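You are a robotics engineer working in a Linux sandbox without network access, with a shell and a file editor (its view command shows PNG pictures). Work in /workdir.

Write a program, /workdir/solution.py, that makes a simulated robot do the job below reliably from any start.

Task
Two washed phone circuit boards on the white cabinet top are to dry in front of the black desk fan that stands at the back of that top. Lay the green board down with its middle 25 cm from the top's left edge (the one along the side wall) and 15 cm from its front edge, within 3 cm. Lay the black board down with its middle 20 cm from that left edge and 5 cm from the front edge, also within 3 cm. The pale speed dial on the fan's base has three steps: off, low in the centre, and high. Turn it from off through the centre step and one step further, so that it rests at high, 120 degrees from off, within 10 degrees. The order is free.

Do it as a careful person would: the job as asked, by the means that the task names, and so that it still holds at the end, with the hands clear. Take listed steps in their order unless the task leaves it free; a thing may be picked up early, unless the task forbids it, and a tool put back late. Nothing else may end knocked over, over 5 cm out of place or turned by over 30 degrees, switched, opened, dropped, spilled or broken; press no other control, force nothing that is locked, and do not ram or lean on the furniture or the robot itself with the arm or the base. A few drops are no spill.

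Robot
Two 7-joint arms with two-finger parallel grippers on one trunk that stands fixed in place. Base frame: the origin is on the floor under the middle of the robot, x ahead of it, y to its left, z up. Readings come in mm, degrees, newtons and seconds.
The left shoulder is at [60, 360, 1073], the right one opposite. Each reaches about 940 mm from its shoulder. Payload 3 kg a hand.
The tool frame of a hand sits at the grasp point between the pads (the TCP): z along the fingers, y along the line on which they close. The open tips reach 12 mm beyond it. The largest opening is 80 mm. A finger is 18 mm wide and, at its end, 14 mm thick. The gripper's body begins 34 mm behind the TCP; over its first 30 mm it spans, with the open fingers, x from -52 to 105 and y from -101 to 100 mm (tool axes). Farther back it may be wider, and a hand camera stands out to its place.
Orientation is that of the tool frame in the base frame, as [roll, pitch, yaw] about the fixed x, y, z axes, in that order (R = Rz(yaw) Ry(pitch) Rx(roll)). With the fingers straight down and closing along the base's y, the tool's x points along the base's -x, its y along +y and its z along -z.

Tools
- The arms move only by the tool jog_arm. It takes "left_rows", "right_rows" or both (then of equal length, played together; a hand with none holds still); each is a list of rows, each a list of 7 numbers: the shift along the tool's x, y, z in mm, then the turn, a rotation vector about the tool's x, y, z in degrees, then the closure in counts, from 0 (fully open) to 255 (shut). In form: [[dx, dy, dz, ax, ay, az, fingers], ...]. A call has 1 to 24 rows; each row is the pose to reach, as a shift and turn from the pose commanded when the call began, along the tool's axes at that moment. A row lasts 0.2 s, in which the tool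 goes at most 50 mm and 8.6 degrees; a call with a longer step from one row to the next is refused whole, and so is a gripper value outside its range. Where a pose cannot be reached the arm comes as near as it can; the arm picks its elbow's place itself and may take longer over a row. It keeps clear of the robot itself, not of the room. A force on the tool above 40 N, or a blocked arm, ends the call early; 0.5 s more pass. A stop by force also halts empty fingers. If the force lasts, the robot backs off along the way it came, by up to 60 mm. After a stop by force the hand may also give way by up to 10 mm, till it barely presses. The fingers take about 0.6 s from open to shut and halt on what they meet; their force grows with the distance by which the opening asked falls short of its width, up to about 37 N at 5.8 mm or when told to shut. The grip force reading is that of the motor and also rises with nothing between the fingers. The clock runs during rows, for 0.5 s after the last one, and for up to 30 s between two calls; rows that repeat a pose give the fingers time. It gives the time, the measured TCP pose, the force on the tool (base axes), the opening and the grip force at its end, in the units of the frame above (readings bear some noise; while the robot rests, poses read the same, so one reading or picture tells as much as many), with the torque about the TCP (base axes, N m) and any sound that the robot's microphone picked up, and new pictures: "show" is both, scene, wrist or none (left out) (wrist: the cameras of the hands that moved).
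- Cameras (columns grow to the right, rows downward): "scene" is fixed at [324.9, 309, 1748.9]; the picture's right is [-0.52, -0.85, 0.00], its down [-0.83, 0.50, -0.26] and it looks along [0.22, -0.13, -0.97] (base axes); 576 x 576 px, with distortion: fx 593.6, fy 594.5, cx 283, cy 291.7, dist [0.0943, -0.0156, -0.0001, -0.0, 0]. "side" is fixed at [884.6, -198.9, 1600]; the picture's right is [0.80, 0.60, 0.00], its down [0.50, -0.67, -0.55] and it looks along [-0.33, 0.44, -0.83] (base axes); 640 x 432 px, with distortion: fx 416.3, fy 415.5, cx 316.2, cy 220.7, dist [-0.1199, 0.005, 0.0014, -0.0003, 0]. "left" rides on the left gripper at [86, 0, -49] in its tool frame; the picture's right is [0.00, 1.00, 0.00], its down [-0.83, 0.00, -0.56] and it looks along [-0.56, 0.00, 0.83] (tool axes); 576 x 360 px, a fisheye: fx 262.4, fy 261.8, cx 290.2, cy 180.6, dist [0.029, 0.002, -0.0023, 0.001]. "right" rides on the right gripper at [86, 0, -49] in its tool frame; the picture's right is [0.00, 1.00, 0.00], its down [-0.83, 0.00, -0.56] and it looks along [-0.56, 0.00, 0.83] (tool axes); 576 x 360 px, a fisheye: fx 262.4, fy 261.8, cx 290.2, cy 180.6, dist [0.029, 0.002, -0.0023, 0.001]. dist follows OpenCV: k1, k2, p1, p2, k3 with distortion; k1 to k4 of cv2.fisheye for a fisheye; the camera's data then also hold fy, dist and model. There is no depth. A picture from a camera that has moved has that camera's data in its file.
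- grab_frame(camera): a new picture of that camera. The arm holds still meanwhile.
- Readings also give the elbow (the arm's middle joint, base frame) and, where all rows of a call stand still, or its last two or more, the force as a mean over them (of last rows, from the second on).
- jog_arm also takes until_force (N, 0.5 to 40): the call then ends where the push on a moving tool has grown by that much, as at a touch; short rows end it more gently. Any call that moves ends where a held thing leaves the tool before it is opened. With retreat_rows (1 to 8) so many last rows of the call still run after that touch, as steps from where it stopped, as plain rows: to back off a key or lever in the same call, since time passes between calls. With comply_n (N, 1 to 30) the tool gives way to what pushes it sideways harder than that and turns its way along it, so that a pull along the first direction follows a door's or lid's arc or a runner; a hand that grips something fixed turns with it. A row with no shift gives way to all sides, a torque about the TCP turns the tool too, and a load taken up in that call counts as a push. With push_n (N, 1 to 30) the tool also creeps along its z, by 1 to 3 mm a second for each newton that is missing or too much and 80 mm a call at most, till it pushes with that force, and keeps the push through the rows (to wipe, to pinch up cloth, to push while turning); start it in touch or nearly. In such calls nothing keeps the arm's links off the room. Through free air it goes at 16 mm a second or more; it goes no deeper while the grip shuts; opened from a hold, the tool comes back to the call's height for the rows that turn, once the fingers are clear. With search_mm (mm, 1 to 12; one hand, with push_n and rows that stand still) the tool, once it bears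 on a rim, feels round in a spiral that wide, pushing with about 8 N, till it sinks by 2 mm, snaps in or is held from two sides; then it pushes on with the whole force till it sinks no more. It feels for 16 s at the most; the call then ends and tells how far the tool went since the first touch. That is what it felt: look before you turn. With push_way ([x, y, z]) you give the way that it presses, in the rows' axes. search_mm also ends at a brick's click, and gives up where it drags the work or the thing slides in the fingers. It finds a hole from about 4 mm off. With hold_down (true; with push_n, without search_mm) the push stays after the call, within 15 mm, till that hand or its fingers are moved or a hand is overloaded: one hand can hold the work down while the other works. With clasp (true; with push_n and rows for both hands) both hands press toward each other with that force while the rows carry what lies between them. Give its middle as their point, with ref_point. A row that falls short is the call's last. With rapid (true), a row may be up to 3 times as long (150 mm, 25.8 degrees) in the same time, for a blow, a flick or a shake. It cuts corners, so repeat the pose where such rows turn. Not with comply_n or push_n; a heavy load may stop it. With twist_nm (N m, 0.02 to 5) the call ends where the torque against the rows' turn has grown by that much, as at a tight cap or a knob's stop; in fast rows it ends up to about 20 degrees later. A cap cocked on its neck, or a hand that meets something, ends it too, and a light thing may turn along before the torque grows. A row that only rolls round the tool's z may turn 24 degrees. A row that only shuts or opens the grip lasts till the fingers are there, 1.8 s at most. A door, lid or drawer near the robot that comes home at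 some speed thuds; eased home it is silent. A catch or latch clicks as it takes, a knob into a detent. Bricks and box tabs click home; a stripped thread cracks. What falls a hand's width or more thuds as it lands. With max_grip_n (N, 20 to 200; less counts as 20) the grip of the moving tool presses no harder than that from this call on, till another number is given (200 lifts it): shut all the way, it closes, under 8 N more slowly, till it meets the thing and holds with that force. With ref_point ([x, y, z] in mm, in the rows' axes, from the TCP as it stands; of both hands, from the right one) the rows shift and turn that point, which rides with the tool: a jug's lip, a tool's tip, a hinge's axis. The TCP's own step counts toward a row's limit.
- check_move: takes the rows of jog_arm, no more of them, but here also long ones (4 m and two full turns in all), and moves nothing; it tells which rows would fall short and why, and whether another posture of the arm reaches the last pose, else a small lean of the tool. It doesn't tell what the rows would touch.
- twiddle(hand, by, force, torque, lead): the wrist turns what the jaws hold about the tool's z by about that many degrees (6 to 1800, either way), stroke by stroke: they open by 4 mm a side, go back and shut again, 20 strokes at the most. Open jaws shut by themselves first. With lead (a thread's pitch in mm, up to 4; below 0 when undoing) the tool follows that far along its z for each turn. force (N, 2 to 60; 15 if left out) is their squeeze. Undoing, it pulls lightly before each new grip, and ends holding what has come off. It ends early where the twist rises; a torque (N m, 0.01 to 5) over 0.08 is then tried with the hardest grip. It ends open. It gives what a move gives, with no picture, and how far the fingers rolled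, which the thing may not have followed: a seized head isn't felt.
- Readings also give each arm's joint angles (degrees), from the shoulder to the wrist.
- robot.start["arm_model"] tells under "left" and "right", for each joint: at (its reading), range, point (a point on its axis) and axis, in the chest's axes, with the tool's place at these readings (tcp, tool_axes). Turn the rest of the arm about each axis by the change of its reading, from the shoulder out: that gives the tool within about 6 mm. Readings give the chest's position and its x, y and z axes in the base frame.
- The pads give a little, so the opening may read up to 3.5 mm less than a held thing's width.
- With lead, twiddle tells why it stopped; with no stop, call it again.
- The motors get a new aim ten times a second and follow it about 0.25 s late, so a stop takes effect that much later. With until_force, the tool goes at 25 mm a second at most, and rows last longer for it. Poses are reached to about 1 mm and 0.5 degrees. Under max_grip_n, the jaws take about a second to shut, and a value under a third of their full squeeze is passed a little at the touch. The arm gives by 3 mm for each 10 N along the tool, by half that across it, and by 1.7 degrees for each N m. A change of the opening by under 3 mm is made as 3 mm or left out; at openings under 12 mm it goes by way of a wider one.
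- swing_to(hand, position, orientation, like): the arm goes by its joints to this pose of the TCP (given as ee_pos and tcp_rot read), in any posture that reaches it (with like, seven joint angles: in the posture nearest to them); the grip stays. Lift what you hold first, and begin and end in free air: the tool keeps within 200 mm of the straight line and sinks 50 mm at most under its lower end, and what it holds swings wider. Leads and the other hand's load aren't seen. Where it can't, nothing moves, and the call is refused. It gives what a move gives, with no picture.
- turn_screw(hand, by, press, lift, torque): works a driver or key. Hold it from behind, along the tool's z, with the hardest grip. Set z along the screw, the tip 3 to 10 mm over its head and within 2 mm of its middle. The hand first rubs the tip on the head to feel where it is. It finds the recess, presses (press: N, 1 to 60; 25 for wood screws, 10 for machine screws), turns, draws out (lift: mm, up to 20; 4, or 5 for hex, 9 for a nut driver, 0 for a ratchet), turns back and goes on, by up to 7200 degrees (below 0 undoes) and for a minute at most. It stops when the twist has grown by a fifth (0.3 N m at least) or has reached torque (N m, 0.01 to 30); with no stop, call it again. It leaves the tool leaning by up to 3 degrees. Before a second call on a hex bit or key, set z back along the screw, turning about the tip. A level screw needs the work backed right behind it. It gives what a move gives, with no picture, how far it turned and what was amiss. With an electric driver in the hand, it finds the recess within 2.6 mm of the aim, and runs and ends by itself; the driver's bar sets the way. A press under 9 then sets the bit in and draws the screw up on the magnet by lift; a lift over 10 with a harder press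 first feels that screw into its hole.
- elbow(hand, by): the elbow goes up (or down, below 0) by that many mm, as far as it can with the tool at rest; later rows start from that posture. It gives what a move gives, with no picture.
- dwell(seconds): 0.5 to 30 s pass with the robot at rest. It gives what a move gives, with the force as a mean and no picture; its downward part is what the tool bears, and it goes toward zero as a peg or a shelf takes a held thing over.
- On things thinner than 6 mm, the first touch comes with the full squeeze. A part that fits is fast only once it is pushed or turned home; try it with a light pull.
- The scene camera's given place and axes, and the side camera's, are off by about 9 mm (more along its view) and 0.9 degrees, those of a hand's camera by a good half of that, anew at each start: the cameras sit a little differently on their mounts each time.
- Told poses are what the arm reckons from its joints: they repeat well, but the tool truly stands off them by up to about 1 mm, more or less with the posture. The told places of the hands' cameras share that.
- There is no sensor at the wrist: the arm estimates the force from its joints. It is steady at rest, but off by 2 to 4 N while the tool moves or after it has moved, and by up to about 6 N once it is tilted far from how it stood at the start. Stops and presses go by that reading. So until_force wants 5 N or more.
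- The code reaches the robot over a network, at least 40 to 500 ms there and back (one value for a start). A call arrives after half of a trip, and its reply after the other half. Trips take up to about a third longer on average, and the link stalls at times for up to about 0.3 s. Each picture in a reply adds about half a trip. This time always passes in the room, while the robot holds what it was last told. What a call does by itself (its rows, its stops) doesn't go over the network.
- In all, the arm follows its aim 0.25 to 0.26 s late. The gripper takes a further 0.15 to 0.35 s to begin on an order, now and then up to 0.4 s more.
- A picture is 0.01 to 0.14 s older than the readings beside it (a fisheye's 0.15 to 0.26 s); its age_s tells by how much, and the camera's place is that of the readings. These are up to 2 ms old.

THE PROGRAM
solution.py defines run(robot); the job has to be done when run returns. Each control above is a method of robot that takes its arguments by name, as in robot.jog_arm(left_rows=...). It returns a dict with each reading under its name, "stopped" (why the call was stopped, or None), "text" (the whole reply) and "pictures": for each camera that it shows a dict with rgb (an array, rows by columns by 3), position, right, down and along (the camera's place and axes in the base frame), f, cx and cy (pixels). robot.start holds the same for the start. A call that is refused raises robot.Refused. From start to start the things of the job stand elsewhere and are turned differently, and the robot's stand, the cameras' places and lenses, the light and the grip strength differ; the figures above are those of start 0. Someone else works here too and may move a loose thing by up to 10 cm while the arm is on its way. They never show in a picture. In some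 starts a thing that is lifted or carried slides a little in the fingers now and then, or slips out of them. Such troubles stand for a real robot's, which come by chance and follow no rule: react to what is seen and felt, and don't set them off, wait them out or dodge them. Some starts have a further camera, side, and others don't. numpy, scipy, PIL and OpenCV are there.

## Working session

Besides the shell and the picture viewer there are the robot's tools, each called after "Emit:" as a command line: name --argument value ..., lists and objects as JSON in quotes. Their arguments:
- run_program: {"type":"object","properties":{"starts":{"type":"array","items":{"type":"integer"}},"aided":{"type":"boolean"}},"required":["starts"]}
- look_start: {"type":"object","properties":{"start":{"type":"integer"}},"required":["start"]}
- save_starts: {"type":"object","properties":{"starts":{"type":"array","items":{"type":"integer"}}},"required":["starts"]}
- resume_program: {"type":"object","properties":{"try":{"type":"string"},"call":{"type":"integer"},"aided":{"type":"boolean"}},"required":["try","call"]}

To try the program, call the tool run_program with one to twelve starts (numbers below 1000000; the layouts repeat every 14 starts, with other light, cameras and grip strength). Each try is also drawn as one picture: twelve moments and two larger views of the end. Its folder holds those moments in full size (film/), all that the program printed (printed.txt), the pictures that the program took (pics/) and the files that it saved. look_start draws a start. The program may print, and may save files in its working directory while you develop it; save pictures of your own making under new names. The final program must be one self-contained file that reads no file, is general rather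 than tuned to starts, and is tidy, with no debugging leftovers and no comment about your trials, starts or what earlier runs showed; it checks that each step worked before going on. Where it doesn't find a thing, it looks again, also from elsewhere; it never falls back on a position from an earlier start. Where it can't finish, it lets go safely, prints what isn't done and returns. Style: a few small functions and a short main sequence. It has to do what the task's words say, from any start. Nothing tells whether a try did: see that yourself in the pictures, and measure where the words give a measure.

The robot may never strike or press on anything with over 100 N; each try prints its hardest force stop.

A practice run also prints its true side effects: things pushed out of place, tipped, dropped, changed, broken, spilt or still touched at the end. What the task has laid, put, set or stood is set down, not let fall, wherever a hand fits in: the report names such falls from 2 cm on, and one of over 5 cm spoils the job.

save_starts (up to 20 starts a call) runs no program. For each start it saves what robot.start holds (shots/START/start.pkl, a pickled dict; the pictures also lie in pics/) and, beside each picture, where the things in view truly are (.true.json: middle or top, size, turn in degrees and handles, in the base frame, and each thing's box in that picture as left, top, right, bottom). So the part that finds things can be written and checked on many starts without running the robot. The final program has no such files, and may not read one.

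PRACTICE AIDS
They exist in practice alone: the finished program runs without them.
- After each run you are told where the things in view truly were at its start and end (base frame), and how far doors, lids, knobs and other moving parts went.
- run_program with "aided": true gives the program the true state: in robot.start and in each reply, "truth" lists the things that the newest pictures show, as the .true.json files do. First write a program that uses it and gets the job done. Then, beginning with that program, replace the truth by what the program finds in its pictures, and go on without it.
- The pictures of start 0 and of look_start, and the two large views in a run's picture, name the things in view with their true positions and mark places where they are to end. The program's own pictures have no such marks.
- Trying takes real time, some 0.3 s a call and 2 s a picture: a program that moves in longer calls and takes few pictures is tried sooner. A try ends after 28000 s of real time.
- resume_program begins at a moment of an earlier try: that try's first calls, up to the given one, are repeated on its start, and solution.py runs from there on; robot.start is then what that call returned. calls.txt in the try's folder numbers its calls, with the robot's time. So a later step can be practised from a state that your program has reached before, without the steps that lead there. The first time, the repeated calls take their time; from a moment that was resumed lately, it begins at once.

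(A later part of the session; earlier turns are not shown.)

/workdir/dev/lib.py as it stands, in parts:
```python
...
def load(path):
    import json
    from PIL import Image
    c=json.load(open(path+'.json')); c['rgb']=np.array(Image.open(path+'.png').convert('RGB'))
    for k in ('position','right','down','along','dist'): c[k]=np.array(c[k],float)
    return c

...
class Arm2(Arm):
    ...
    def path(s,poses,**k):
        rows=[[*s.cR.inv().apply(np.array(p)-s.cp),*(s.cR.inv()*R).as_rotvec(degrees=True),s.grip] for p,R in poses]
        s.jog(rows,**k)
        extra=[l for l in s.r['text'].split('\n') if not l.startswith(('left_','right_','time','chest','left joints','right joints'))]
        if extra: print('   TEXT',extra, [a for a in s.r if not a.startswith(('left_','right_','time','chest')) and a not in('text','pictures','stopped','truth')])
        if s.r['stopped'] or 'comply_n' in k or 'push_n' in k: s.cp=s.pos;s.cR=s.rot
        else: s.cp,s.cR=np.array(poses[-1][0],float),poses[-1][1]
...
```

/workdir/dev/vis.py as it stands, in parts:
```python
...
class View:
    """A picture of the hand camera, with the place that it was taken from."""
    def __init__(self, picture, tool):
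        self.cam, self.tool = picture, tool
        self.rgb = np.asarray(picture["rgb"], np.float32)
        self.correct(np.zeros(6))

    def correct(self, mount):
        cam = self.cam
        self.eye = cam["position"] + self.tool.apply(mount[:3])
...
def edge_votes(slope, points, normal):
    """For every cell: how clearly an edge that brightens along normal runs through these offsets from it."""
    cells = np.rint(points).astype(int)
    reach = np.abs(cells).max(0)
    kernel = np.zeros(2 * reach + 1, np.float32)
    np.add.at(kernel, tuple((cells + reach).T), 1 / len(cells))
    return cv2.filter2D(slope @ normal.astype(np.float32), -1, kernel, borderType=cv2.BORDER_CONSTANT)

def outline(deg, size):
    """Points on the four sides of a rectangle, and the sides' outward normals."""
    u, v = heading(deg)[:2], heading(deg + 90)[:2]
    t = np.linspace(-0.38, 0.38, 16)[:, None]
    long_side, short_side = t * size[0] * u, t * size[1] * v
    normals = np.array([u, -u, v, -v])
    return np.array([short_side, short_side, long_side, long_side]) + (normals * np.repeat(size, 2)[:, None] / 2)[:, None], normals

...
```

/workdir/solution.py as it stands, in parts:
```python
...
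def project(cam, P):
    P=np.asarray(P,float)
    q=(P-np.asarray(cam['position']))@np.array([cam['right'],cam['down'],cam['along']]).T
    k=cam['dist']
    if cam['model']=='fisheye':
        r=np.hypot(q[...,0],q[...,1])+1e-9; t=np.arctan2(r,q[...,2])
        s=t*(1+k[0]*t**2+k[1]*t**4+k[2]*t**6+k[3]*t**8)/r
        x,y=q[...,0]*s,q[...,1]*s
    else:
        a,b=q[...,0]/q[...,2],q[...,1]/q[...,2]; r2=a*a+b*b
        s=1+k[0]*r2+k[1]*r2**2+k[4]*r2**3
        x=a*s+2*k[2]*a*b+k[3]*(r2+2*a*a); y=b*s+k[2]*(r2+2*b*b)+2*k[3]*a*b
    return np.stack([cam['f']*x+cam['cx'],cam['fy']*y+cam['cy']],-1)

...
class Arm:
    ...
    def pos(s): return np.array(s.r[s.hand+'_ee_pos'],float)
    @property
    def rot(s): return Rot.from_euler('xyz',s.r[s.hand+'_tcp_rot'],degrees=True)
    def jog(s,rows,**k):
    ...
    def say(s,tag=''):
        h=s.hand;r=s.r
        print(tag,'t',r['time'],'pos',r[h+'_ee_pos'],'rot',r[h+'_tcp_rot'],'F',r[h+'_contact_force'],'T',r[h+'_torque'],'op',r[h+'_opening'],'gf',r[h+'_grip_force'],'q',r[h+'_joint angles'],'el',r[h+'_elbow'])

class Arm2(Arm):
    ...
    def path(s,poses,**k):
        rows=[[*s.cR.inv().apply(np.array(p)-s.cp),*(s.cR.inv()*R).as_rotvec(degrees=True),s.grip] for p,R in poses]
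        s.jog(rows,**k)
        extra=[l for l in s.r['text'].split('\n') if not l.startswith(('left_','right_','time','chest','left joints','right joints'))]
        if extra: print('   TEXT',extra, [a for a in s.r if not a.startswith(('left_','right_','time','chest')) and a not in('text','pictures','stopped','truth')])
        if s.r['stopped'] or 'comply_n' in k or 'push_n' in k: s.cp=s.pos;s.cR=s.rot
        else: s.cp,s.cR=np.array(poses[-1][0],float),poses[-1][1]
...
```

```bash
cd /workdir
cat > dev/sol.py <<'E'
"""Lays two circuit boards in front of the desk fan and turns the fan's dial to high.

The left hand does the work and its camera does the seeing. Lengths are in mm, angles in degrees.
A pose is [x, y, z, yaw, tilt]: the fingers point down and lean by tilt toward the heading yaw.
"""
from collections import namedtuple

import cv2
import numpy as np
from scipy.ndimage import map_coordinates
from scipy.optimize import least_squares
from scipy.spatial.transform import Rotation as Rot

# The job
PLACES = {"green": (150, 250), "black": (50, 200)}  # from the top's front edge and left edge
DIAL_TURN = -120  # from off to high, clockwise from above

# The things
SIZES = {"green": (62.0, 40.0), "black": (67.5, 46.0)}  # outlines as seen from above, rims included
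KNOB_RADIUS = 16
KNOB_LEVEL = 51  # of the knob's face, over the top

# The hand
FINGER_TIPS = 12  # beyond the grasp point
HAND_BOXES = [((-35, -102, 34), (35, 102, 999)), ((-105, -20, 34), (55, 20, 999))]  # ahead, left, up
YAW_RANGE = (-165, 80)
SURVEY_LEVEL = 1200
STROKE = (64, 40)  # headings between which the hand clears both the fan's guard and the bottle

UP = np.array([0.0, 0.0, 1.0])
Board = namedtuple("Board", "name xy deg")


class Failed(Exception):
    """A step did not work."""


def heading(deg):
    return np.array([np.cos(np.radians(deg)), np.sin(np.radians(deg)), 0.0])


def attitude(pose):
    return Rot.from_euler("ZY", [pose[3], 180 - pose[4]], degrees=True)


def distance(a, b):
    return np.hypot(a[0] - b[0], a[1] - b[1])


class Top(namedtuple("Top", "corner deg")):
    """The cabinet top: its front left corner and the heading of its left edge."""

    def at(self, back, right):
        return self.corner + back * heading(self.deg) + right * heading(self.deg - 90)

    @property
    def z(self):
        return self.corner[2]

    @property
    def box(self):
        x, y, _ = self.corner
        return x - 30, x + 480, y - 700, y + 30


class View:
    """A picture of the hand camera, with the place that it was taken from."""

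    def __init__(self, picture, tool, mount):
        self.cam, self.tool = picture, tool
        self.grey = np.log(np.asarray(picture["rgb"], np.float32).mean(-1) + 12)
        self.correct(mount)

    def correct(self, mount):
        """Applies the shift and turn, in tool axes, by which the camera sits off its told place."""
        self.eye = self.cam["position"] + self.tool.apply(mount[:3])
        turn = Rot.from_rotvec(self.tool.apply(mount[3:]), degrees=True)
        self.axes = turn.apply(np.array([self.cam[axis] for axis in ("right", "down", "along")]))

    def pixels(self, points):
        cam, q = self.cam, (points - self.eye) @ self.axes.T
        r = np.hypot(q[..., :1], q[..., 1:2]) + 1e-9
        angle = np.arctan2(r, q[..., 2:])
        bent = angle * np.polyval([*cam["dist"][::-1], 1], angle ** 2)
        return q[..., :2] / r * bent * [cam["f"], cam["fy"]] + [cam["cx"], cam["cy"]]

    def ground(self, pixels, z):
        cam = self.cam
        lens = np.array([[cam["f"], 0, cam["cx"]], [0, cam["fy"], cam["cy"]], [0, 0, 1]])
        flat = cv2.fisheye.undistortPoints(pixels[:, None], lens, np.array(cam["dist"], float))[:, 0]
        rays = np.c_[flat, np.ones(len(flat))] @ self.axes
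        return self.eye + rays * (z - self.eye[2]) / rays[:, 2:]

    def sample(self, plane):
        """Log brightness at a grid of points, and which of them lie in the picture."""
        px = self.pixels(plane).astype(np.float32)
        rows, columns = self.grey.shape
        u, v = px[..., 0] - self.cam["cx"], px[..., 1] - self.cam["cy"]
        seen = (np.abs(v) < rows / 2 - 4) & (np.hypot(u, v) < 0.47 * columns)
        return cv2.remap(self.grey, px, None, cv2.INTER_LINEAR, borderMode=cv2.BORDER_REPLICATE), seen

    def detail(self, plane):
        """Fine structure, scaled so that its products are correlations; soft shadows drop out."""
        grey, seen = self.sample(plane)
        fine = (blur(grey, 0.9) - blur(grey, 2.2)) * seen
        return fine / np.sqrt(blur(fine * fine, 3) + 0.012 ** 2)

    def slopes(self, plane, steep=0.025, sigma=1.1):
        """The way in which it grows brighter, at full length on edges that are well over steep."""
        grey, seen = self.sample(plane)
        slope = gradient(blur(grey, sigma)) * seen[..., None]
        return slope / np.hypot(np.linalg.norm(slope, axis=-1, keepdims=True), steep)


class Hand:
    """Moves one hand through poses and keeps track of the pose that was last commanded."""

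    def __init__(self, robot, side):
        self.robot, self.side, self.reply = robot, side, robot.start
        self.closure, self.mount = 0, np.zeros(6)
        self.pos, self.rot = self.measured()

    def measured(self):
        angles = self.reply[self.side + "_tcp_rot"]
        return np.array(self.reply[self.side + "_ee_pos"]), Rot.from_euler("xyz", angles, degrees=True)

    @property
    def pose(self):
        yaw, pitch, _ = (self.rot * Rot.from_euler("y", 180, degrees=True)).as_euler("ZYX", degrees=True)
        return np.r_[self.pos, yaw, -pitch]

    def jog(self, poses, **options):
        """Plays one row for each pose; tells whether the call was stopped."""
        back = self.rot.inv()
        rows = [[*back.apply(pose[:3] - self.pos).tolist(),
                 *(back * attitude(pose)).as_rotvec(degrees=True).tolist(), self.closure] for pose in poses]
        self.reply = self.robot.jog_arm(**{self.side + "_rows": rows}, **options)
        stopped = bool(self.reply["stopped"])
        self.pos, self.rot = self.measured() if stopped else (poses[-1][:3], attitude(poses[-1]))
        return stopped

    def move(self, goal, step=35, turn=7, **options):
        """Goes straight to a pose, by step and turn in each row."""
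        start, goal = self.pose, np.array(goal, float)
        way = goal - start
        count = int(max(np.linalg.norm(way[:3]) / step, np.linalg.norm(way[3:]) / turn)) + 1
        poses = [*np.linspace(start, goal, count + 1)[1:], goal]
        for i in range(0, len(poses), 24):
            if self.jog(poses[i:i + 24], **options):
                raise Failed(self.reply["stopped"])
        if np.linalg.norm(self.measured()[0] - goal[:3]) > 8:
            raise Failed("the arm fell short of its pose")

    def level(self, z, **options):
        self.move(np.r_[self.pos[:2], z, self.pose[3:]], **options)

    def touch_down(self, z):
        """Sinks slowly until the fingers, or what they hold, meet the top at about the level z."""
        start = self.pose
        if not self.jog(np.linspace(start, np.r_[start[:2], z + FINGER_TIPS - 10, start[3:]], 14)[1:], until_force=6):
            raise Failed("the fingers met no top")

    def grip(self, opening):
        """Opens or gently shuts the fingers; returns the opening that they reached."""
        self.closure = int(255 * (1 - min(opening, 80) / 80))
        self.jog([self.pose] * 2, max_grip_n=20)
        return self.opening

    @property
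    def opening(self):
        return self.reply[self.side + "_opening"]

    def look(self, pose=None):
        if pose is not None:
            self.move(pose)
        self.pos, self.rot = self.measured()
        return View(self.robot.grab_frame(camera=self.side)["pictures"][self.side], self.rot, self.mount)


# Seeing the top

def blur(image, sigma):
    return cv2.GaussianBlur(image, (0, 0), sigma)


def gradient(image):
    return np.stack(np.gradient(image), -1)


def grid(x0, x1, y0, y1, z, step):
    x, y = np.meshgrid(np.arange(x0, x1, step), np.arange(y0, y1, step), indexing="ij")
    return np.stack([x, y, np.full_like(x, z, float)], -1)


def around(point, reach):
    return point[0] - reach, point[0] + reach, point[1] - reach, point[1] + reach


def best_cell(score):
    return np.unravel_index(score.argmax(), score.shape)


def survey(hand, x, y):
    """Three views from above, side by side."""
    return [hand.look([x + dx, y + dy, SURVEY_LEVEL, 0, 0]) for dx, dy in ((0, -30), (0, 30), (60, -30))]


def stereo(views, depth=450.0, step=2.0):
    """Points in space on all edges that the views of a survey show."""
    eye = views[0].eye
    plane = grid(eye[0] - 50, eye[0] + 650, eye[1] - 520, eye[1] + 640, eye[2] - depth, step)
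    first, *others = [view.detail(plane) for view in views]
    best, scale = np.zeros_like(first), np.ones_like(first)
    for s in np.arange(0.6, 2.6, 0.0125):
        match = np.ones_like(first)
        for view, image in zip(views[1:], others):
            dx, dy = (view.eye - eye)[:2] * (s - 1) / step
            moved = cv2.warpAffine(image, np.float32([[1, 0, dy], [0, 1, dx]]), first.shape[::-1])
            match = np.minimum(match, cv2.blur(first * moved, (9, 9)))
        scale[match > best] = s
        best = np.maximum(best, match)
    good = (best > 0.4) & (np.abs(first) > 0.5)
    return eye + (plane[good] - eye) / scale[good, None]


def commonest_level(cloud):
    counts, levels = np.histogram(cloud[:, 2], np.arange(600, 1000, 2))
    return levels[np.convolve(counts, np.hanning(13), "same").argmax()]


def edge_votes(slopes, cells, normal):
    """For every cell: how clearly an edge that brightens along normal runs through these offsets from it."""
    cells = np.rint(cells).astype(int)
    reach = np.abs(cells).max(0)
    kernel = np.zeros(2 * reach + 1, np.float32)
    np.add.at(kernel, tuple((cells + reach).T), 1 / len(cells))
    return cv2.filter2D(slopes @ normal.astype(np.float32), -1, kernel, borderType=cv2.BORDER_CONSTANT)


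def find_corner(views, z):
    """The top, by the corner where its long front edge meets its left edge; None if that is not seen."""
    x, y, _ = views[0].eye
    plane = grid(x - 60, x + 450, y - 300, y + 650, z, 2.0)
    slopes = np.mean([view.slopes(plane, steep=0.1) for view in views], 0)
    best, top = 0.4, None
    for deg in np.arange(-10, 10.1, 0.5):
        back, right = heading(deg)[:2], heading(deg - 90)[:2]
        front = edge_votes(slopes, np.arange(3, 200)[:, None] * right, back)
        left = edge_votes(slopes, np.arange(3, 35)[:, None] * back, right)
        score = np.sqrt(np.maximum(front, 0) * np.maximum(left, 0))
        if score.max() > best:
            best, top = score.max(), Top(plane[best_cell(score)], deg)
    return top


def peak(values):
    """Where the parabola through three values is highest, from the middle one."""
    before, middle, after = values
    return np.clip(0.5 * (before - after) / min(before - 2 * middle + after, -1e-6), -1, 1)


def match_patches(first, other, box, z, step=1.25, half=14, reach=26):
    """Pixels of two views that show the same spots of a plane."""
    plane, rim = grid(*box, z, step), half + reach
    a, b = first.detail(plane), other.detail(plane)
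    spots = cv2.goodFeaturesToTrack(a[rim:-rim, rim:-rim], 120, 0.1, 9, blockSize=11)
    here, there = [], []
    for j, i in [] if spots is None else spots[:, 0].astype(int) + rim:
        fit = cv2.matchTemplate(b[i - rim:i + rim + 1, j - rim:j + rim + 1],
                                a[i - half:i + half + 1, j - half:j + half + 1], cv2.TM_CCORR_NORMED)
        k, m = np.add(best_cell(fit[1:-1, 1:-1]), 1)
        if fit[k, m] > 0.6:
            shift = [k + peak(fit[k - 1:k + 2, m]) - reach, m + peak(fit[k, m - 1:m + 2]) - reach, 0]
            here.append(plane[i, j])
            there.append(plane[i, j] + step * np.array(shift))
    if len(here) < 6:
        raise Failed("too little of the top was seen to calibrate the camera")
    return first.pixels(np.array(here)), other.pixels(np.array(there))


def calibrate(views, box, z):
    """How the camera sits on its mount, and the level of the flat things, so that all views agree."""
    first, *others = views

    def gaps(guess):
        mount, level = guess[:6], guess[6]
        for view in views:
            view.correct(mount)
        apart = [view.ground(there, level) - first.ground(here, level) for view, (here, there) in zip(others, pairs)]
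        return np.r_[np.concatenate(apart)[:, :2].ravel(), mount / [10, 10, 10, 1.5, 1.5, 1.5]]

    guess = np.r_[np.zeros(6), z]
    for spread in (3.0, 0.5):
        gaps_known = None
        pairs = [match_patches(first, view, box, guess[6]) for view in others]
        guess = least_squares(gaps, guess, loss="cauchy", f_scale=spread, x_scale=[1, 1, 1, .2, .2, .2, 1]).x
        misfit = np.median(np.abs(gaps(guess)))
    if misfit > 1.2:
        raise Failed("the views of the top do not agree")
    return guess[:6], guess[6]


def find_top(hand, shift):
    """Finds the cabinet top, and calibrates the camera on the flat things that lie on it."""
    hand.mount = np.zeros(6)
    views = survey(hand, 450 + shift[0], 190 + shift[1])
    top = find_corner(views, commonest_level(stereo(views)))
    if top is None:
        raise Failed("the corner of the top was not seen")
    middle = top.at(130, 400) + [*shift / 3, 0]
    turned = [hand.look([*(middle - back * heading(yaw) + up * UP), yaw, tilt])
              for back, up, yaw, tilt in ((20, 300, 0, 0), (60, 220, 70, 0), (40, 190, 0, -25), (60, 220, -80, 0))]
    hand.mount, level = calibrate(turned + views, around(middle, 200), top.z)
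    top = find_corner(views, level - 3)  # the pattern on the boards lies about that far over the top
    if top is None:
        raise Failed("the corner of the top was not seen")
    return top


# Seeing the boards

def outline(deg, size):
    """Points on the four sides of a rectangle, and the sides' outward normals."""
    u, v = heading(deg)[:2], heading(deg + 90)[:2]
    run = np.linspace(-0.38, 0.38, 16)[:, None]
    ends, flanks, normals = run * size[1] * v, run * size[0] * u, np.array([u, -u, v, -v])
    return np.array([ends, ends, flanks, flanks]) + (normals * np.repeat(size, 2)[:, None] / 2)[:, None], normals


def side_votes(slopes, deg, size):
    """For every cell: how clearly each side of a dark rectangle of about this size shows round it."""
    return np.array([cv2.dilate(edge_votes(slopes, *side), np.ones((5, 5))) for side in zip(*outline(deg, size))])


def fit_outline(slopes, cell, deg, size):
    """Moves each side of a rectangle onto the steepest edge near it: its middle, turn and size."""
    shifts, fits = np.arange(-4, 4.1, 0.25), []
    for turn in deg + np.arange(-5, 5.1, 0.5):
        points, normals = outline(turn, size)
        at = np.moveaxis(cell + points + shifts[:, None, None, None] * normals[:, None], -1, 0)
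        rise = sum(map_coordinates(slopes[..., k], at, order=1).mean(-1) * normals[:, k] for k in (0, 1))
        out = shifts[rise.argmax(0)]
        fits.append((rise.max(0).sum(), cell + out @ normals / 2, turn, size + out[::2] + out[1::2]))
    return max(fits, key=lambda fit: fit[0])[1:]


def spot_boards(view, top):
    """The rectangles in a view that have the size of a board, the clearest first."""
    plane, size = grid(*top.box, top.z + 2, 1.0), np.mean(list(SIZES.values()), 0)
    slopes, soft_slopes = view.slopes(plane), view.slopes(plane, steep=0.25)
    votes = np.array([side_votes(slopes, deg, size).min(0) for deg in range(0, 180, 5)])
    score, boards = votes.max(0), []
    while score.max() > 0.65:
        i, j = best_cell(score)
        cv2.circle(score, (int(j), int(i)), 30, 0, -1)
        cell, deg, seen = fit_outline(soft_slopes, np.array([i, j]), 5 * votes[:, i, j].argmax(), size)
        name = min(SIZES, key=lambda name: distance(seen, SIZES[name]))
        if distance(seen, SIZES[name]) < 4:
            boards.append(Board(name, plane[0, 0, :2] + cell, deg))
    return boards


def find_boards(views, top):
    """The boards by name. Only what lies flat on the top shows at one place in several views."""
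    spotted = [board for view in views for board in spot_boards(view, top)]
    boards = {}
    for name in SIZES:
        alike = [board for board in spotted if board.name == name]
        same = max(([b for b in alike if distance(a.xy, b.xy) < 3] for a in alike), key=len, default=[])
        if len(same) > 1:
            boards[name] = same[0]._replace(xy=np.mean([board.xy for board in same], 0))
    return boards


def still_lies(view, board, top):
    plane = grid(*around(board.xy, 60), top.z + 3, 1.0)
    return side_votes(view.slopes(plane), board.deg, SIZES[board.name])[:, 58:63, 58:63].mean(0).max() > 0.7


# Laying the boards

def in_frame(cloud, origin, deg):
    return Rot.from_euler("z", -deg, degrees=True).apply(cloud - origin)


def clearance(cloud, pose, boxes=HAND_BOXES, strays=8):
    """How far the boxes of an upright hand stay from the cloud, a few stray points aside."""
    local = in_frame(cloud, pose[:3], pose[3])
    gaps = [np.linalg.norm(local - np.clip(local, *box), axis=1) for box in boxes]
    return np.sort(np.r_[np.min(gaps, 0), np.full(strays + 1, np.inf)])[strays]


def choose_grip(cloud, board, top):
    """The pose and width of the grip that keeps the hand off tall things and the fingers on bare top."""
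    size, middle = np.array(SIZES[board.name]), np.r_[board.xy, top.z + FINGER_TIPS]
    others = cloud[(np.abs(in_frame(cloud, middle, board.deg)[:, :2]) > size / 2 + 6).any(1)]
    others = others[others[:, 2] > top.z - 25]
    grips = []
    for quarters in range(-4, 2):
        pose, across = np.r_[middle, board.deg + 90 * quarters, 0], quarters % 2 == 0
        width = size[1 if across else 0] - 2
        reach = min(width + 16, 80) / 2 + 14
        room = clearance(cloud, pose)
        bare = clearance(others, pose, [((-9, -reach, -40), (9, reach, 34))], strays=3)
        if YAW_RANGE[0] <= pose[3] <= YAW_RANGE[1] and room > 4:
            grips.append((min(room, 25) + 4 * min(bare, 5) + 8 * across - 0.02 * abs(pose[3]), pose, width))
    if not grips:
        raise Failed(f"there is no room for the hand at the {board.name} board")
    return max(grips, key=lambda grip: grip[0])[1:]


def choose_route(cloud, start, goal, top):
    """Poses from the grip to the goal, turning half way, that keep the hand farthest from tall things."""
    tall, half = cloud[cloud[:, 2] > top.z + 25], (start[:2] + goal[:2]) / 2
    routes = []
    for yaw in range(YAW_RANGE[0], YAW_RANGE[1] + 1, 10):
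        route = np.array([start, [*half, *start[2:]], [*half, start[2], yaw, 0], [*goal[:2], start[2], yaw, 0]])
        poses = np.linspace(route[:-1], route[1:], 5)[1:].reshape(-1, 5)
        room = min(clearance(tall, pose) for pose in poses)
        if room > 4:
            arrival = clearance(tall, route[-1])
            routes.append((min(room, 25) + min(arrival, 40) - 0.02 * abs(yaw - start[3]), route[1:]))
    if not routes:
        raise Failed("there is no room for the hand on the way to the board's place")
    return max(routes, key=lambda route: route[0])[1]


def carry(hand, top, cloud, board, goal):
    """Pinches a board by its edges, carries it low over the top and sets it down at the goal."""
    pick, width = choose_grip(cloud, board, top)
    route = choose_route(cloud, pick, goal, top)
    hand.grip(width + 16)
    hand.move(np.r_[pick[:2], SURVEY_LEVEL - 100, pick[3:]])
    hand.level(pick[2] + 130)
    hand.level(pick[2] + 12, step=10, until_force=10)
    if not still_lies(hand.look(), board, top):
        raise Failed(f"the {board.name} board is no longer where it was")
    hand.touch_down(top.z)
    level = hand.pos[2] + 17
    try:
        if abs(hand.grip(0) - width) > 4:
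            raise Failed(f"the fingers did not get the {board.name} board")
        for pose in [pick, *route]:
            hand.move(np.r_[pose[:2], level, pose[3:]], step=15)
            if abs(hand.opening - width) > 4:
                raise Failed(f"the {board.name} board slipped from the fingers")
    finally:
        if hand.opening > 10 and hand.pos[2] > level - 14:
            hand.touch_down(top.z)
        hand.grip(max(hand.opening, width) + 14)


def rise(hand):
    """Goes straight up until the hand is over everything on the top."""
    hand.level(SURVEY_LEVEL - 100)


def lay_next_board(hand, top, shift):
    """Lays one board that is not at its place yet; tells whether both were there already."""
    views = survey(hand, *(top.at(40, 340)[:2] + shift))
    boards = find_boards(views, top)
    goals = {name: top.at(*place) for name, place in PLACES.items()}
    astray = [board for board in boards.values() if distance(board.xy, goals[board.name]) > 12]
    if astray:
        in_the_way = min(astray, key=lambda b: min(distance(b.xy, goals[n]) for n in goals if n != b.name))
        carry(hand, top, stereo(views), in_the_way, goals[in_the_way.name])
        rise(hand)
    elif len(boards) < len(SIZES):
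        raise Failed(f"the {' and the '.join(name for name in SIZES if name not in boards)} board was not seen")
    return not astray


# Turning the dial

def spot_knob(view, top):
    """Roughly where a pale spot of the knob's size lies in a dark ring; None if there is none."""
    plane = grid(*top.box, top.z + KNOB_LEVEL - 4, 2.0)
    grey, seen = view.sample(plane)
    ring = cv2.circle(np.zeros((41, 41), np.uint8), (20, 20), 19, 1)
    score = (cv2.erode(blur(grey, 1), np.ones((7, 7))) - cv2.dilate(blur(grey, 2.5), ring)) * seen
    return plane[best_cell(score)] + 4 * UP if score.max() > 0.5 else None


def knob_shape(sight, deg, step, half):
    """The knob's outline on the level of its face, seen along sight, with the pointer toward deg."""
    body = [KNOB_RADIUS * heading(a) + up * UP for a in range(0, 360, 15) for up in (-15, 0)]
    pointer = [ahead * heading(deg) + side * heading(deg + 90) + up * UP
               for ahead in (-12, 20) for side in (-4.5, 4.5) for up in (0, 10)]
    mask = np.zeros((2 * half + 1, 2 * half + 1), np.uint8)
    for part in (body, pointer):
        rays = sight + part
        cells = (rays * sight[2] / rays[:, 2:] - sight)[:, 1::-1] / step + half
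        cv2.fillConvexPoly(mask, cv2.convexHull(np.rint(16 * cells).astype(np.int32)), 255, shift=4)
    return blur(mask.astype(np.float32), 1.5)


def fit_knob(view, near, step=0.5, half=84):
    """The middle of the knob's face and the heading of its pointer."""
    plane = grid(*around(near, 70), near[2], step)
    slopes = view.slopes(plane, steep=0.05, sigma=2)
    fits = np.array([cv2.matchTemplate(slopes, gradient(knob_shape(near - view.eye, deg, step, half)),
                                       cv2.TM_CCORR_NORMED) for deg in range(0, 360, 4)])
    if fits.max() < 0.3:
        raise Failed("the dial was not seen clearly")
    k, i, j = best_cell(fits)
    return plane[i + half, j + half], 4 * k


def find_knob(hand, top, shift):
    """Looks for the knob from above, then measures it from two nearer places."""
    near = spot_knob(hand.look([*(top.at(120, 330)[:2] + shift), SURVEY_LEVEL - 100, 0, 0]), top)
    if near is None:
        raise Failed("the dial was not seen")
    fits = [fit_knob(hand.look([*(near - back * heading(yaw) + up * UP), yaw, 0]), near)
            for back, up, yaw in ((220, 250, 45), (165, 180, 40))]
    if distance(fits[0][0], fits[1][0]) > 5:
        raise Failed("the views of the dial do not agree")
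    return (fits[0][0] + fits[1][0]) / 2, fits[1][1]


def at_knob(knob, yaw, back=3, up=0):
    """The pose in which the leaning hand has the knob between its pads, or stands back from it."""
    return [*(knob - back * heading(yaw) + (4 + up) * UP), yaw, 45]


def twist(hand, knob, by):
    """Turns the knob in short strokes, as the guard over it leaves little room; returns the clicks heard."""
    middle, span, clicks = np.mean(STROKE), STROKE[0] - STROKE[1], 0
    strokes = int(np.ceil(abs(by) / span))
    begin, end = middle - by / strokes / 2, middle + by / strokes / 2
    hand.grip(55)
    hand.move(at_knob(knob, middle, 130, 80))
    try:
        hand.move(at_knob(knob, middle, 60, 5))
        hand.move(at_knob(knob, middle), until_force=10)
        for _ in range(strokes):
            hand.move(at_knob(knob, begin), turn=4)
            if abs(hand.grip(0) - 2 * KNOB_RADIUS) > 5:
                raise Failed("the fingers did not get the dial")
            hand.move(at_knob(knob, end), turn=3)
            clicks += "click" in str(hand.reply.get("heard"))
            hand.grip(55)
    finally:
        hand.grip(55)
        yaw = hand.pose[3]
        hand.move(at_knob(knob, yaw, 60, 5))
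        hand.move(at_knob(knob, middle, 130, 80))
        hand.move([*(knob - 220 * heading(45) + 250 * UP), 45, 0])
    return clicks


def run(robot):
    hand = Hand(robot, "left")
    other = Hand(robot, "right")
    other.move([350, -330, 1130, 0, 0])
    hand.move([370, 330, 1150, 0, 0])
    zero = np.zeros(2)
    top = find_top(hand, zero)
    for _ in range(6):
        try:
            if lay_next_board(hand, top, zero):
                break
        except Failed as failure:
            print(failure)
            rise(hand)
    knob, off = find_knob(hand, top, zero)
    print(twist(hand, knob, DIAL_TURN))
    print(off, find_knob(hand, top, zero))
    print(lay_next_board(hand, top, zero))
E
cat > dev/dbg.py <<'E'

# ---- debugging shim (dev only)
import pickle, time, functools
np.set_printoptions(precision=1, suppress=True, linewidth=220)
_LOG = []; _TRUTH = {}; _R = {}
def _thing(n): return next(t for k, t in _TRUTH.items() if n in k)
def _wrap(name, fmt):
    f = globals()[name]
    @functools.wraps(f)
    def g(*a, **k):
        t = time.process_time(); r = f(*a, **k)
        try: print('  [%s %.1fs]' % (name, time.process_time() - t), fmt(r, *a))
        except Exception as e: print('  [%s] fmt' % name, repr(e))
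        return r
    globals()[name] = g
_jog = Hand.jog
def _j(self, poses, **o):
    s = _jog(self, poses, **o); r = self.reply
    _TRUTH.update({t['name']: t for t in r.get('truth', [])})
    if self.side == 'left' and (s or 'max_grip_n' in o or r.get('heard') or poses[-1][4] > 40):
        print('   t%.0f' % r['time'], self.pose, 'err', self.measured()[0] - self.pos, 'F', r['left_contact_force'], 'op', self.opening, (r['stopped'] or '')[:70], r.get('heard') or '')
    return s
Hand.jog = _j
_look = Hand.look
def _l(self, pose=None):
    v = _look(self, pose)
    _LOG.append(dict(tool=self.rot.as_quat(), pose=self.pose, mount=self.mount, truth=dict(_TRUTH))); pickle.dump(_LOG, open('log.pkl', 'wb'))
    return v
Hand.look = _l
_wrap('commonest_level', lambda r, c: (r, len(c)))
_wrap('find_corner', lambda r, *a: r)
_wrap('calibrate', lambda r, *a: r)
_wrap('find_boards', lambda r, *a: {n: (b.xy, b.deg) for n, b in r.items()})
_wrap('choose_grip', lambda r, c, *a: (r, clearance(c, r[0])))
_wrap('choose_route', lambda r, c, *a: (r[-1], clearance(c, r[-1])))
_wrap('fit_knob', lambda r, *a: r)
_wrap('spot_knob', lambda r, *a: r)
_run = run
def run(robot):
    _TRUTH.update({t['name']: t for t in robot.start.get('truth', [])})
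    for n in ('green board', 'black board', 'speed dial'):
        try: print(n, _thing(n)['centre'], _thing(n).get('yaw'))
        except StopIteration: pass
    _run(robot)
E
cat dev/sol.py dev/dbg.py > solution.py; python3 -c "import solution"
```

```text
(no output)
```

Emit:
run_program --starts '[0]' --aided true

```text
start 0: the program crashed; ended at 182 s after 104 calls; force stops 0; side effects: none; picture: runs/006_start0/film.png
truly, at the start (base frame, mm): water-damaged green board middle [660.0, 153.0, 802.0], turned 32.0 degrees; spares cabinet top top [600.0, 190.0, 800.0], turned -90.0 degrees; water-damaged black board middle [496.0, 121.0, 802.0], turned 29.0 degrees; desk fan speed dial middle [787.0, 353.0, 847.0], turned to 0.0 degrees (shut 0.0, open 120.0); spray bottle trigger middle [567.0, 484.0, 1025.0], turned to -0.0 degrees (shut 0.0, open 20.0); clear beaker middle [545.0, -95.0, 853.0], turned -90.0 degrees; antistatic brush middle [468.0, -1.0, 804.0], turned -86.0 degrees; flux remover spray middle [580.0, 450.0, 935.0], turned -70.0 degrees; grey tool pot middle [650.0, -110.0, 840.0], turned -90.0 degrees; bath start key middle [679.0, -26.0, 850.0], slid to -0.0 (shut 0.0, open 2.0); blue opening pick middle [538.0, -215.0, 750.0], turned -81.0 degrees; bath lid middle [758.0, 0.0, 915.0], turned to -0.0 degrees (shut 0.0, open 105.0); blue opening pick middle [579.0, -214.0, 750.0], turned -100.0 degrees; ultrasonic bath middle [752.0, 0.0, 855.0], turned -90.0 degrees; blue opening pick middle [619.0, -214.0, 750.0], turned -95.0 degrees; desk fan vanes middle [815.0, 360.0, 1065.0], turned to 0.0 degrees (shut 0.0, open 180.0)
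truly, at the end (base frame, mm): water-damaged green board middle [660.0, 153.0, 802.0], turned 32.0 degrees; spares cabinet top top [600.0, 190.0, 800.0], turned -90.0 degrees; water-damaged black board middle [496.0, 121.0, 802.0], turned 29.0 degrees; desk fan speed dial middle [787.0, 353.0, 847.0], turned to 120.0 degrees (shut 0.0, open 120.0); desk fan vanes middle [815.0, 360.0, 1065.0], turned to 162173.6 degrees (shut 0.0, open 180.0); spray bottle trigger middle [567.0, 484.0, 1025.0], turned to -0.0 degrees (shut 0.0, open 20.0); bath lid middle [758.0, 0.0, 915.0], turned to -0.0 degrees (shut 0.0, open 105.0); warmer switch middle [537.0, -436.0, 783.0], slid to -0.0 (shut 0.0, open 16.0); clear beaker middle [545.0, -95.0, 853.0], turned -90.0 degrees; bath start key middle [679.0, -26.0, 850.0], slid to -0.0 (shut 0.0, open 2.0); flux remover spray middle [580.0, 450.0, 935.0], turned -70.0 degrees; screen warmer middle [620.0, -370.0, 785.0], turned -90.0 degrees; antistatic brush middle [468.0, -1.0, 804.0], turned -86.0 degrees; blue opening pick middle [538.0, -215.0, 750.0], turned -81.0 degrees; ultrasonic bath middle [752.0, 0.0, 855.0], turned -90.0 degrees
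truly, parts that move: desk fan speed dial turns from 0 (shut) to 120 (open) degrees: 0 at the start, 0 to 120 on the way, 120 at the end; spray bottle trigger turns from 0 (shut) to 20 (open) degrees: -0 at the start, -0 to -0 on the way, -0 at the end; bath start key slides from 0 (shut) to 2 (open) mm: -0 at the start, -0 to -0 on the way, -0 at the end; bath lid turns from 0 (shut) to 105 (open) degrees: -0 at the start, -0 to -0 on the way, -0 at the end; desk fan vanes turns from 0 (shut) to 180 (open) degrees: 0 at the start, 0 to 162174 on the way, 162174 at the end; warmer switch slides from 0 (shut) to 16 (open) mm: -0 at the start, -0 to -0 on the way, -0 at the end; batteries drawer slides from 0 (shut) to 340 (open) mm: 0 at the start, 0 to 0 on the way, 0 at the end; dial turns from 0 (shut) to 355 (open) degrees: 0 at the start, 0 to 0 on the way, 0 at the end
6  40.   45. ] err [-0.3  0.2  1.2] F [-0.3, -2.1, -0.9] op 55.4  
   t149 [787.3 350.9 852.6  64.   45. ] err [-0.7 -0.2  1.4] F [-0.2, -1.7, 0.1] op 55.4  
   t151 [787.3 350.9 852.6  64.   45. ] err [-1.2  0.1  1.4] F [-3.2, -0.8, 1.1] op 30.8  
   t154 [786.3 351.7 852.6  40.   45. ] err [-1.   0.   1.4] F [-3.1, 0.7, -0.7] op 30.8  
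   t155 [786.3 351.7 852.6  40.   45. ] err [0.4 0.4 1.3] F [-0.5, -0.6, -0.9] op 54.8  
   t157 [787.3 350.9 852.6  64.   45. ] err [-0.3 -0.   1.2] F [0.5, -1.2, -0.8] op 54.8  
   t159 [787.3 350.9 852.6  64.   45. ] err [-1.   0.7  1.5] F [-4.0, 0.4, 1.6] op 31.0  
   t162 [786.3 351.7 852.6  40.   45. ] err [-0.5  0.3  1.6] F [-1.8, -0.5, 1.5] op 30.8  click
   t163 [786.3 351.7 852.6  40.   45. ] err [0.2 0.1 0.5] F [0.9, -0.5, -0.6] op 54.8  
   t164 [786.3 351.7 852.6  40.   45. ] err [0.2 0.  0.5] F [1.0, -0.5, -0.6] op 54.8  
   t165 [742.6 315.  857.6  40.   45. ] err [ 0.3 -0.5  1.2] F [0.6, -0.9, 0.2] op 54.8  
   t167 [708.5 251.2 932.6  52.   45. ] err [-0.3 -0.4  0.2] F [0.9, -1.4, 0.3] op 54.8  
2
  [spot_knob 0.0s] [794.6 359.6 848.6]
  [fit_knob 0.6s] (array([788.1, 353.1, 848.6]), np.int64(72))
  [fit_knob 0.6s] (array([788.6, 353.6, 848.6]), np.int64(68))
20 (array([788.3, 353.4, 848.6]), np.int64(68))
  [find_boards 7.4s] {'green': (array([660.8, 152.6]), np.float64(32.0)), 'black': (array([496.5, 120.9]), np.float64(30.5))}
Traceback (most recent call last):
  File "solution.py", line 613, in run
    _run(robot)
    ~~~~^^^^^^^
  File "solution.py", line 569, in run
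    print(lay_next_board(hand, top, zero))
          ~~~~~~~~~~~~~~^^^^^^^^^^^^^^^^^
  File "solution.py", line 466, in lay_next_board
    carry(hand, top, stereo(views), in_the_way, goals[in_the_way.name])
    ~~~~~^^^^^^^^^^^^^^^^^^^^^^^^^^^^^^^^^^^^^^^^^^^^^^^^^^^^^^^^^^^^^^
  File "solution.py", line 430, in carry
    pick, width = choose_grip(cloud, board, top)
                  ~~~~~~~~~~~^^^^^^^^^^^^^^^^^^^
  File "solution.py", line 580, in g
    t = time.process_time(); r = f(*a, **k)
                                 ~^^^^^^^^^
  File "solution.py", line 408, in choose_grip
    raise Failed(f"there is no room for the hand at the {board.name} board")
<run_path>.Failed: there is no room for the hand at the black board
```

```bash
cd /workdir; head -22 runs/006_start0/printed.txt | cut -c1-220; ls runs/006_start0 runs/006_start0/*/ | head -20
cat > dev/rd.py <<'E'
import sys,glob,pickle; sys.path.insert(0,'dev')
from lib import load
from sol import *
np.set_printoptions(precision=1,suppress=True,linewidth=200)
def views(run):
    L=pickle.load(open(glob.glob(run+'/**/log.pkl',recursive=True)[0],'rb'))
    fs=sorted(glob.glob(run+'/pics/*_left.png'))[1:]
    V=[]
    for f,l in zip(fs,L):
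        v=View(load(f[:-4]),Rot.from_quat(l['tool']),l['mount']);v.log=l;v.file=f;V.append(v)
    return V
def draw(cloud,z=800,x0=380):
    im=np.zeros((620,900,3),np.uint8)
    P=cloud[np.argsort(cloud[:,2])];P=P[P[:,2]>z-25]
    col=cv2.applyColorMap(np.clip((P[:,2]-z+25)/200*255,0,255).astype(np.uint8),cv2.COLORMAP_TURBO)[:,0]
    for p,c in zip(P,col): cv2.circle(im,(int(600-p[1]),int(620-(p[0]-x0))),1,c.tolist(),-1)
    return im
E
python3 - <<'E'
import sys; sys.path.insert(0,'dev')
from rd import *
V=views('runs/006_start0')
im=draw(stereo(V[7:10]))
pics=np.vstack([cv2.resize(cv2.imread(V[i].file),(496,310)) for i in (7,5)])
cv2.imwrite('/tmp/m.png',np.hstack([im,pics]))
E
```

```text
green board [660.0, 153.0, 802.0] 32.0
black board [496.0, 121.0, 802.0] 29.0
speed dial [787.0, 353.0, 847.0] None
  [commonest_level 0.0s] (np.int64(798), 40979)
  [find_corner 0.5s] Top(corner=array([437.8, 535.2, 798. ]), deg=np.float64(0.5))
  [calibrate 0.4s] (array([-4.8,  0.4,  1.4,  0.2, -0. ,  0.4]), np.float64(800.5538667821285))
  [find_corner 0.5s] Top(corner=array([446.6, 531.6, 797.6]), deg=np.float64(0.0))
  [find_boards 6.7s] {'green': (array([660.8, 152.4]), np.float64(32.5)), 'black': (array([496.2, 120.7]), np.float64(30.0))}
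there is no room for the hand at the black board
  [find_boards 8.2s] {'green': (array([660.6, 153. ]), np.float64(32.0)), 'black': (array([496.1, 121.1]), np.float64(29.5))}
there is no room for the hand at the black board
  [find_boards 7.7s] {'green': (array([660.7, 152.9]), np.float64(32.0)), 'black': (array([496.2, 121.3]), np.float64(29.5))}
there is no room for the hand at the black board
  [find_boards 8.0s] {'green': (array([660.5, 152.8]), np.float64(32.0)), 'black': (array([495.9, 121. ]), np.float64(29.5))}
there is no room for the hand at the black board
  [find_boards 7.3s] {'green': (array([660.4, 152.6]), np.float64(32.0)), 'black': (array([495.8, 120.9]), np.float64(30.0))}
there is no room for the hand at the black board
  [find_boards 7.2s] {'green': (array([660.6, 152.8]), np.float64(32.0)), 'black': (array([496.1, 121.1]), np.float64(30.0))}
there is no room for the hand at the black board
  [spot_knob 0.0s] [796.6 359.6 848.6]
  [fit_knob 0.5s] (array([788.6, 353.6, 848.6]), np.int64(20))
  [fit_knob 0.5s] (array([788.6, 353.6, 848.6]), np.int64(20))
runs/006_start0:
calls.txt
film
film.png
log.pkl
pics
printed.txt
solution.py

runs/006_start0/film/:
00_0s.png
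01_12s.png
02_18s.png
03_37s.png
04_66s.png
05_95s.png
06_109s.png
07_123s.png
08_139s.png
09_155s.png
```

View /tmp/m.png

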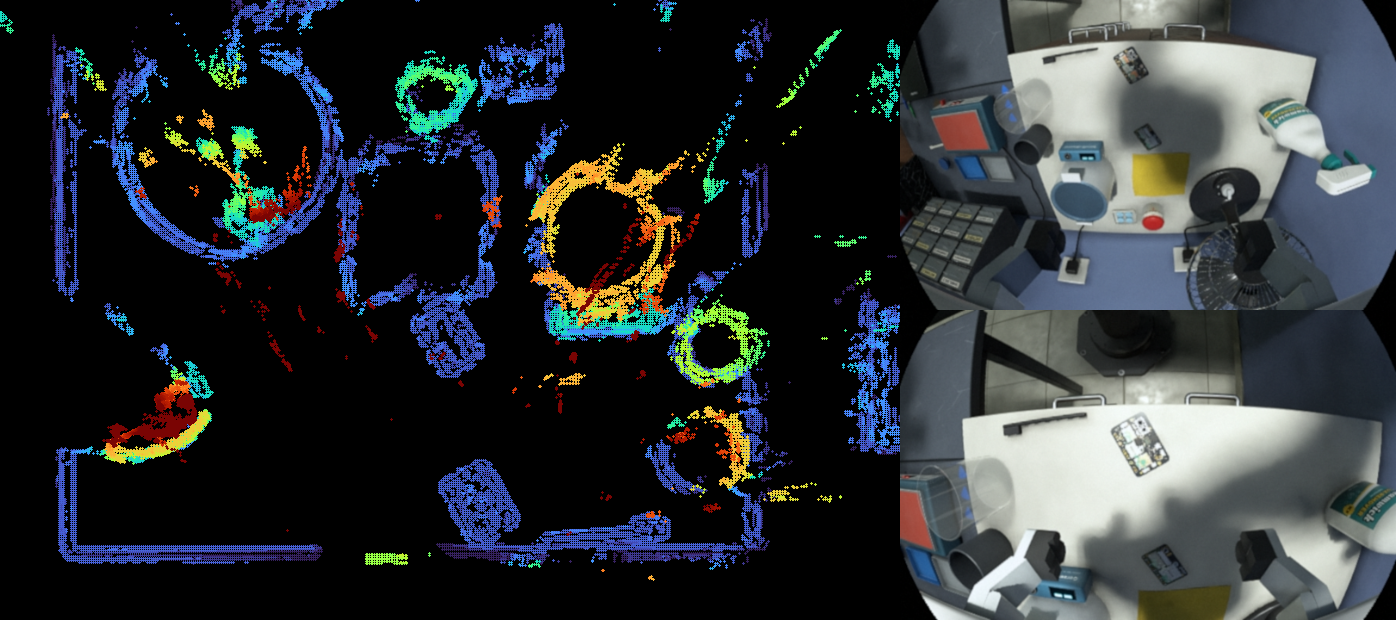

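```bash
cd /workdir; python3 - <<'E'
import sys; sys.path.insert(0,'dev')
from rd import *
V=views('runs/006_start0')
for v in V[:7]: v.correct(V[7].log['mount'])
def st(views,win=9,thr=0.4,agree=0, depth=450.0, step=2.0):
    eye = views[0].eye
    plane = grid(eye[0] - 50, eye[0] + 650, eye[1] - 520, eye[1] + 640, eye[2] - depth, step)
    first, *others = [view.detail(plane) for view in views]
    best, scale = np.zeros_like(first), np.ones_like(first)
    for s in np.arange(0.6, 2.6, 0.0125):
        match = np.ones_like(first)
        for view, image in zip(views[1:], others):
            dx, dy = (view.eye - eye)[:2] * (s - 1) / step
            moved = cv2.warpAffine(image, np.float32([[1, 0, dy], [0, 1, dx]]), first.shape[::-1])
            match = np.minimum(match, cv2.blur(first * moved, (win, win)))
        scale[match > best] = s
        best = np.maximum(best, match)
    good = (best > thr) & (np.abs(first) > 0.5)
    if agree:
        k=np.ones((agree,agree))
        good&=(cv2.dilate(scale,k)-cv2.erode(scale,k))<0.1
    return eye + (plane[good] - eye) / scale[good, None]
a=[V[7],V[8],V[9]];b=a+[V[0]]
ims=[draw(st(b)),draw(st(b,agree=5)),draw(st(b,13,0.4)),draw(st(b,13,0.4,5))]
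cv2.imwrite('/tmp/m.png',cv2.resize(np.vstack([np.hstack(ims[:2]),np.hstack(ims[2:])]),None,fx=.75,fy=.75,interpolation=cv2.INTER_AREA))
E
```

```text
(no output)
```

View /tmp/m.png

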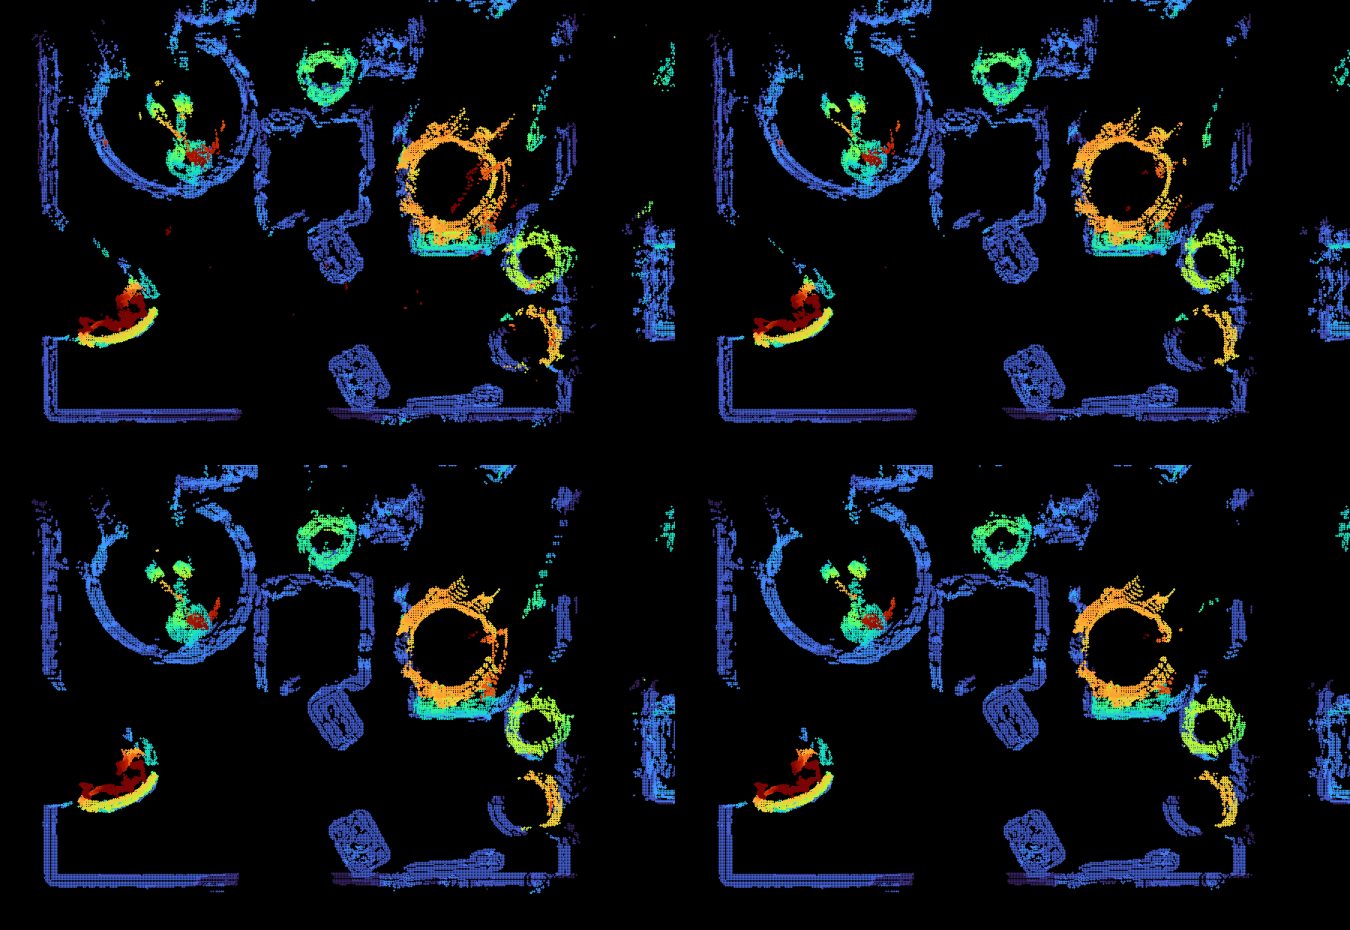

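```bash
cd /workdir; cat > /tmp/t.py <<'E'
import sys; sys.path.insert(0,'dev')
from rd import *
V=views('runs/006_start0')
for v in V[:7]: v.correct(V[7].log['mount'])
def det(self,plane,floor):
    grey, seen = self.sample(plane)
    fine = (blur(grey, 0.9) - blur(grey, 2.2)) * seen
    return fine / np.sqrt(blur(fine * fine, 3) + floor ** 2)
def st(views,win=9,thr=0.4,floor=0.012,g=0.5, depth=450.0, step=2.0):
    eye = views[0].eye
    plane = grid(eye[0] - 50, eye[0] + 650, eye[1] - 520, eye[1] + 640, eye[2] - depth, step)
    first, *others = [det(view,plane,floor) for view in views]
    best, scale = np.zeros_like(first), np.ones_like(first)
    for s in np.arange(0.6, 2.6, 0.0125):
        match = np.ones_like(first)
        for view, image in zip(views[1:], others):
            dx, dy = (view.eye - eye)[:2] * (s - 1) / step
            moved = cv2.warpAffine(image, np.float32([[1, 0, dy], [0, 1, dx]]), first.shape[::-1])
            match = np.minimum(match, cv2.blur(first * moved, (win, win)))
        scale[match > best] = s
        best = np.maximum(best, match)
    good = (best > thr) & (np.linalg.norm(gradient(first),axis=-1) > g)
    return eye + (plane[good] - eye) / scale[good, None]
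a=[V[7],V[8],V[9]];b=a+[V[0]]
ims=[draw(st(b,13,0.4,0.012)),draw(st(b,13,0.35,0.005)),draw(st(b,11,0.35,0.004,0.6))]
v=V[7];pic=cv2.imread(v.file);x,y=v.pixels(np.array([545.,-95,850])).astype(int)
ims.append(cv2.resize(pic[y-62:y+62,x-90:x+90],(900,620),interpolation=cv2.INTER_CUBIC))
cv2.imwrite('/tmp/m.png',cv2.resize(np.vstack([np.hstack(ims[:2]),np.hstack(ims[2:])]),None,fx=.7,fy=.7,interpolation=cv2.INTER_AREA))
E
python3 /tmp/t.py
```

```text
(no output)
```

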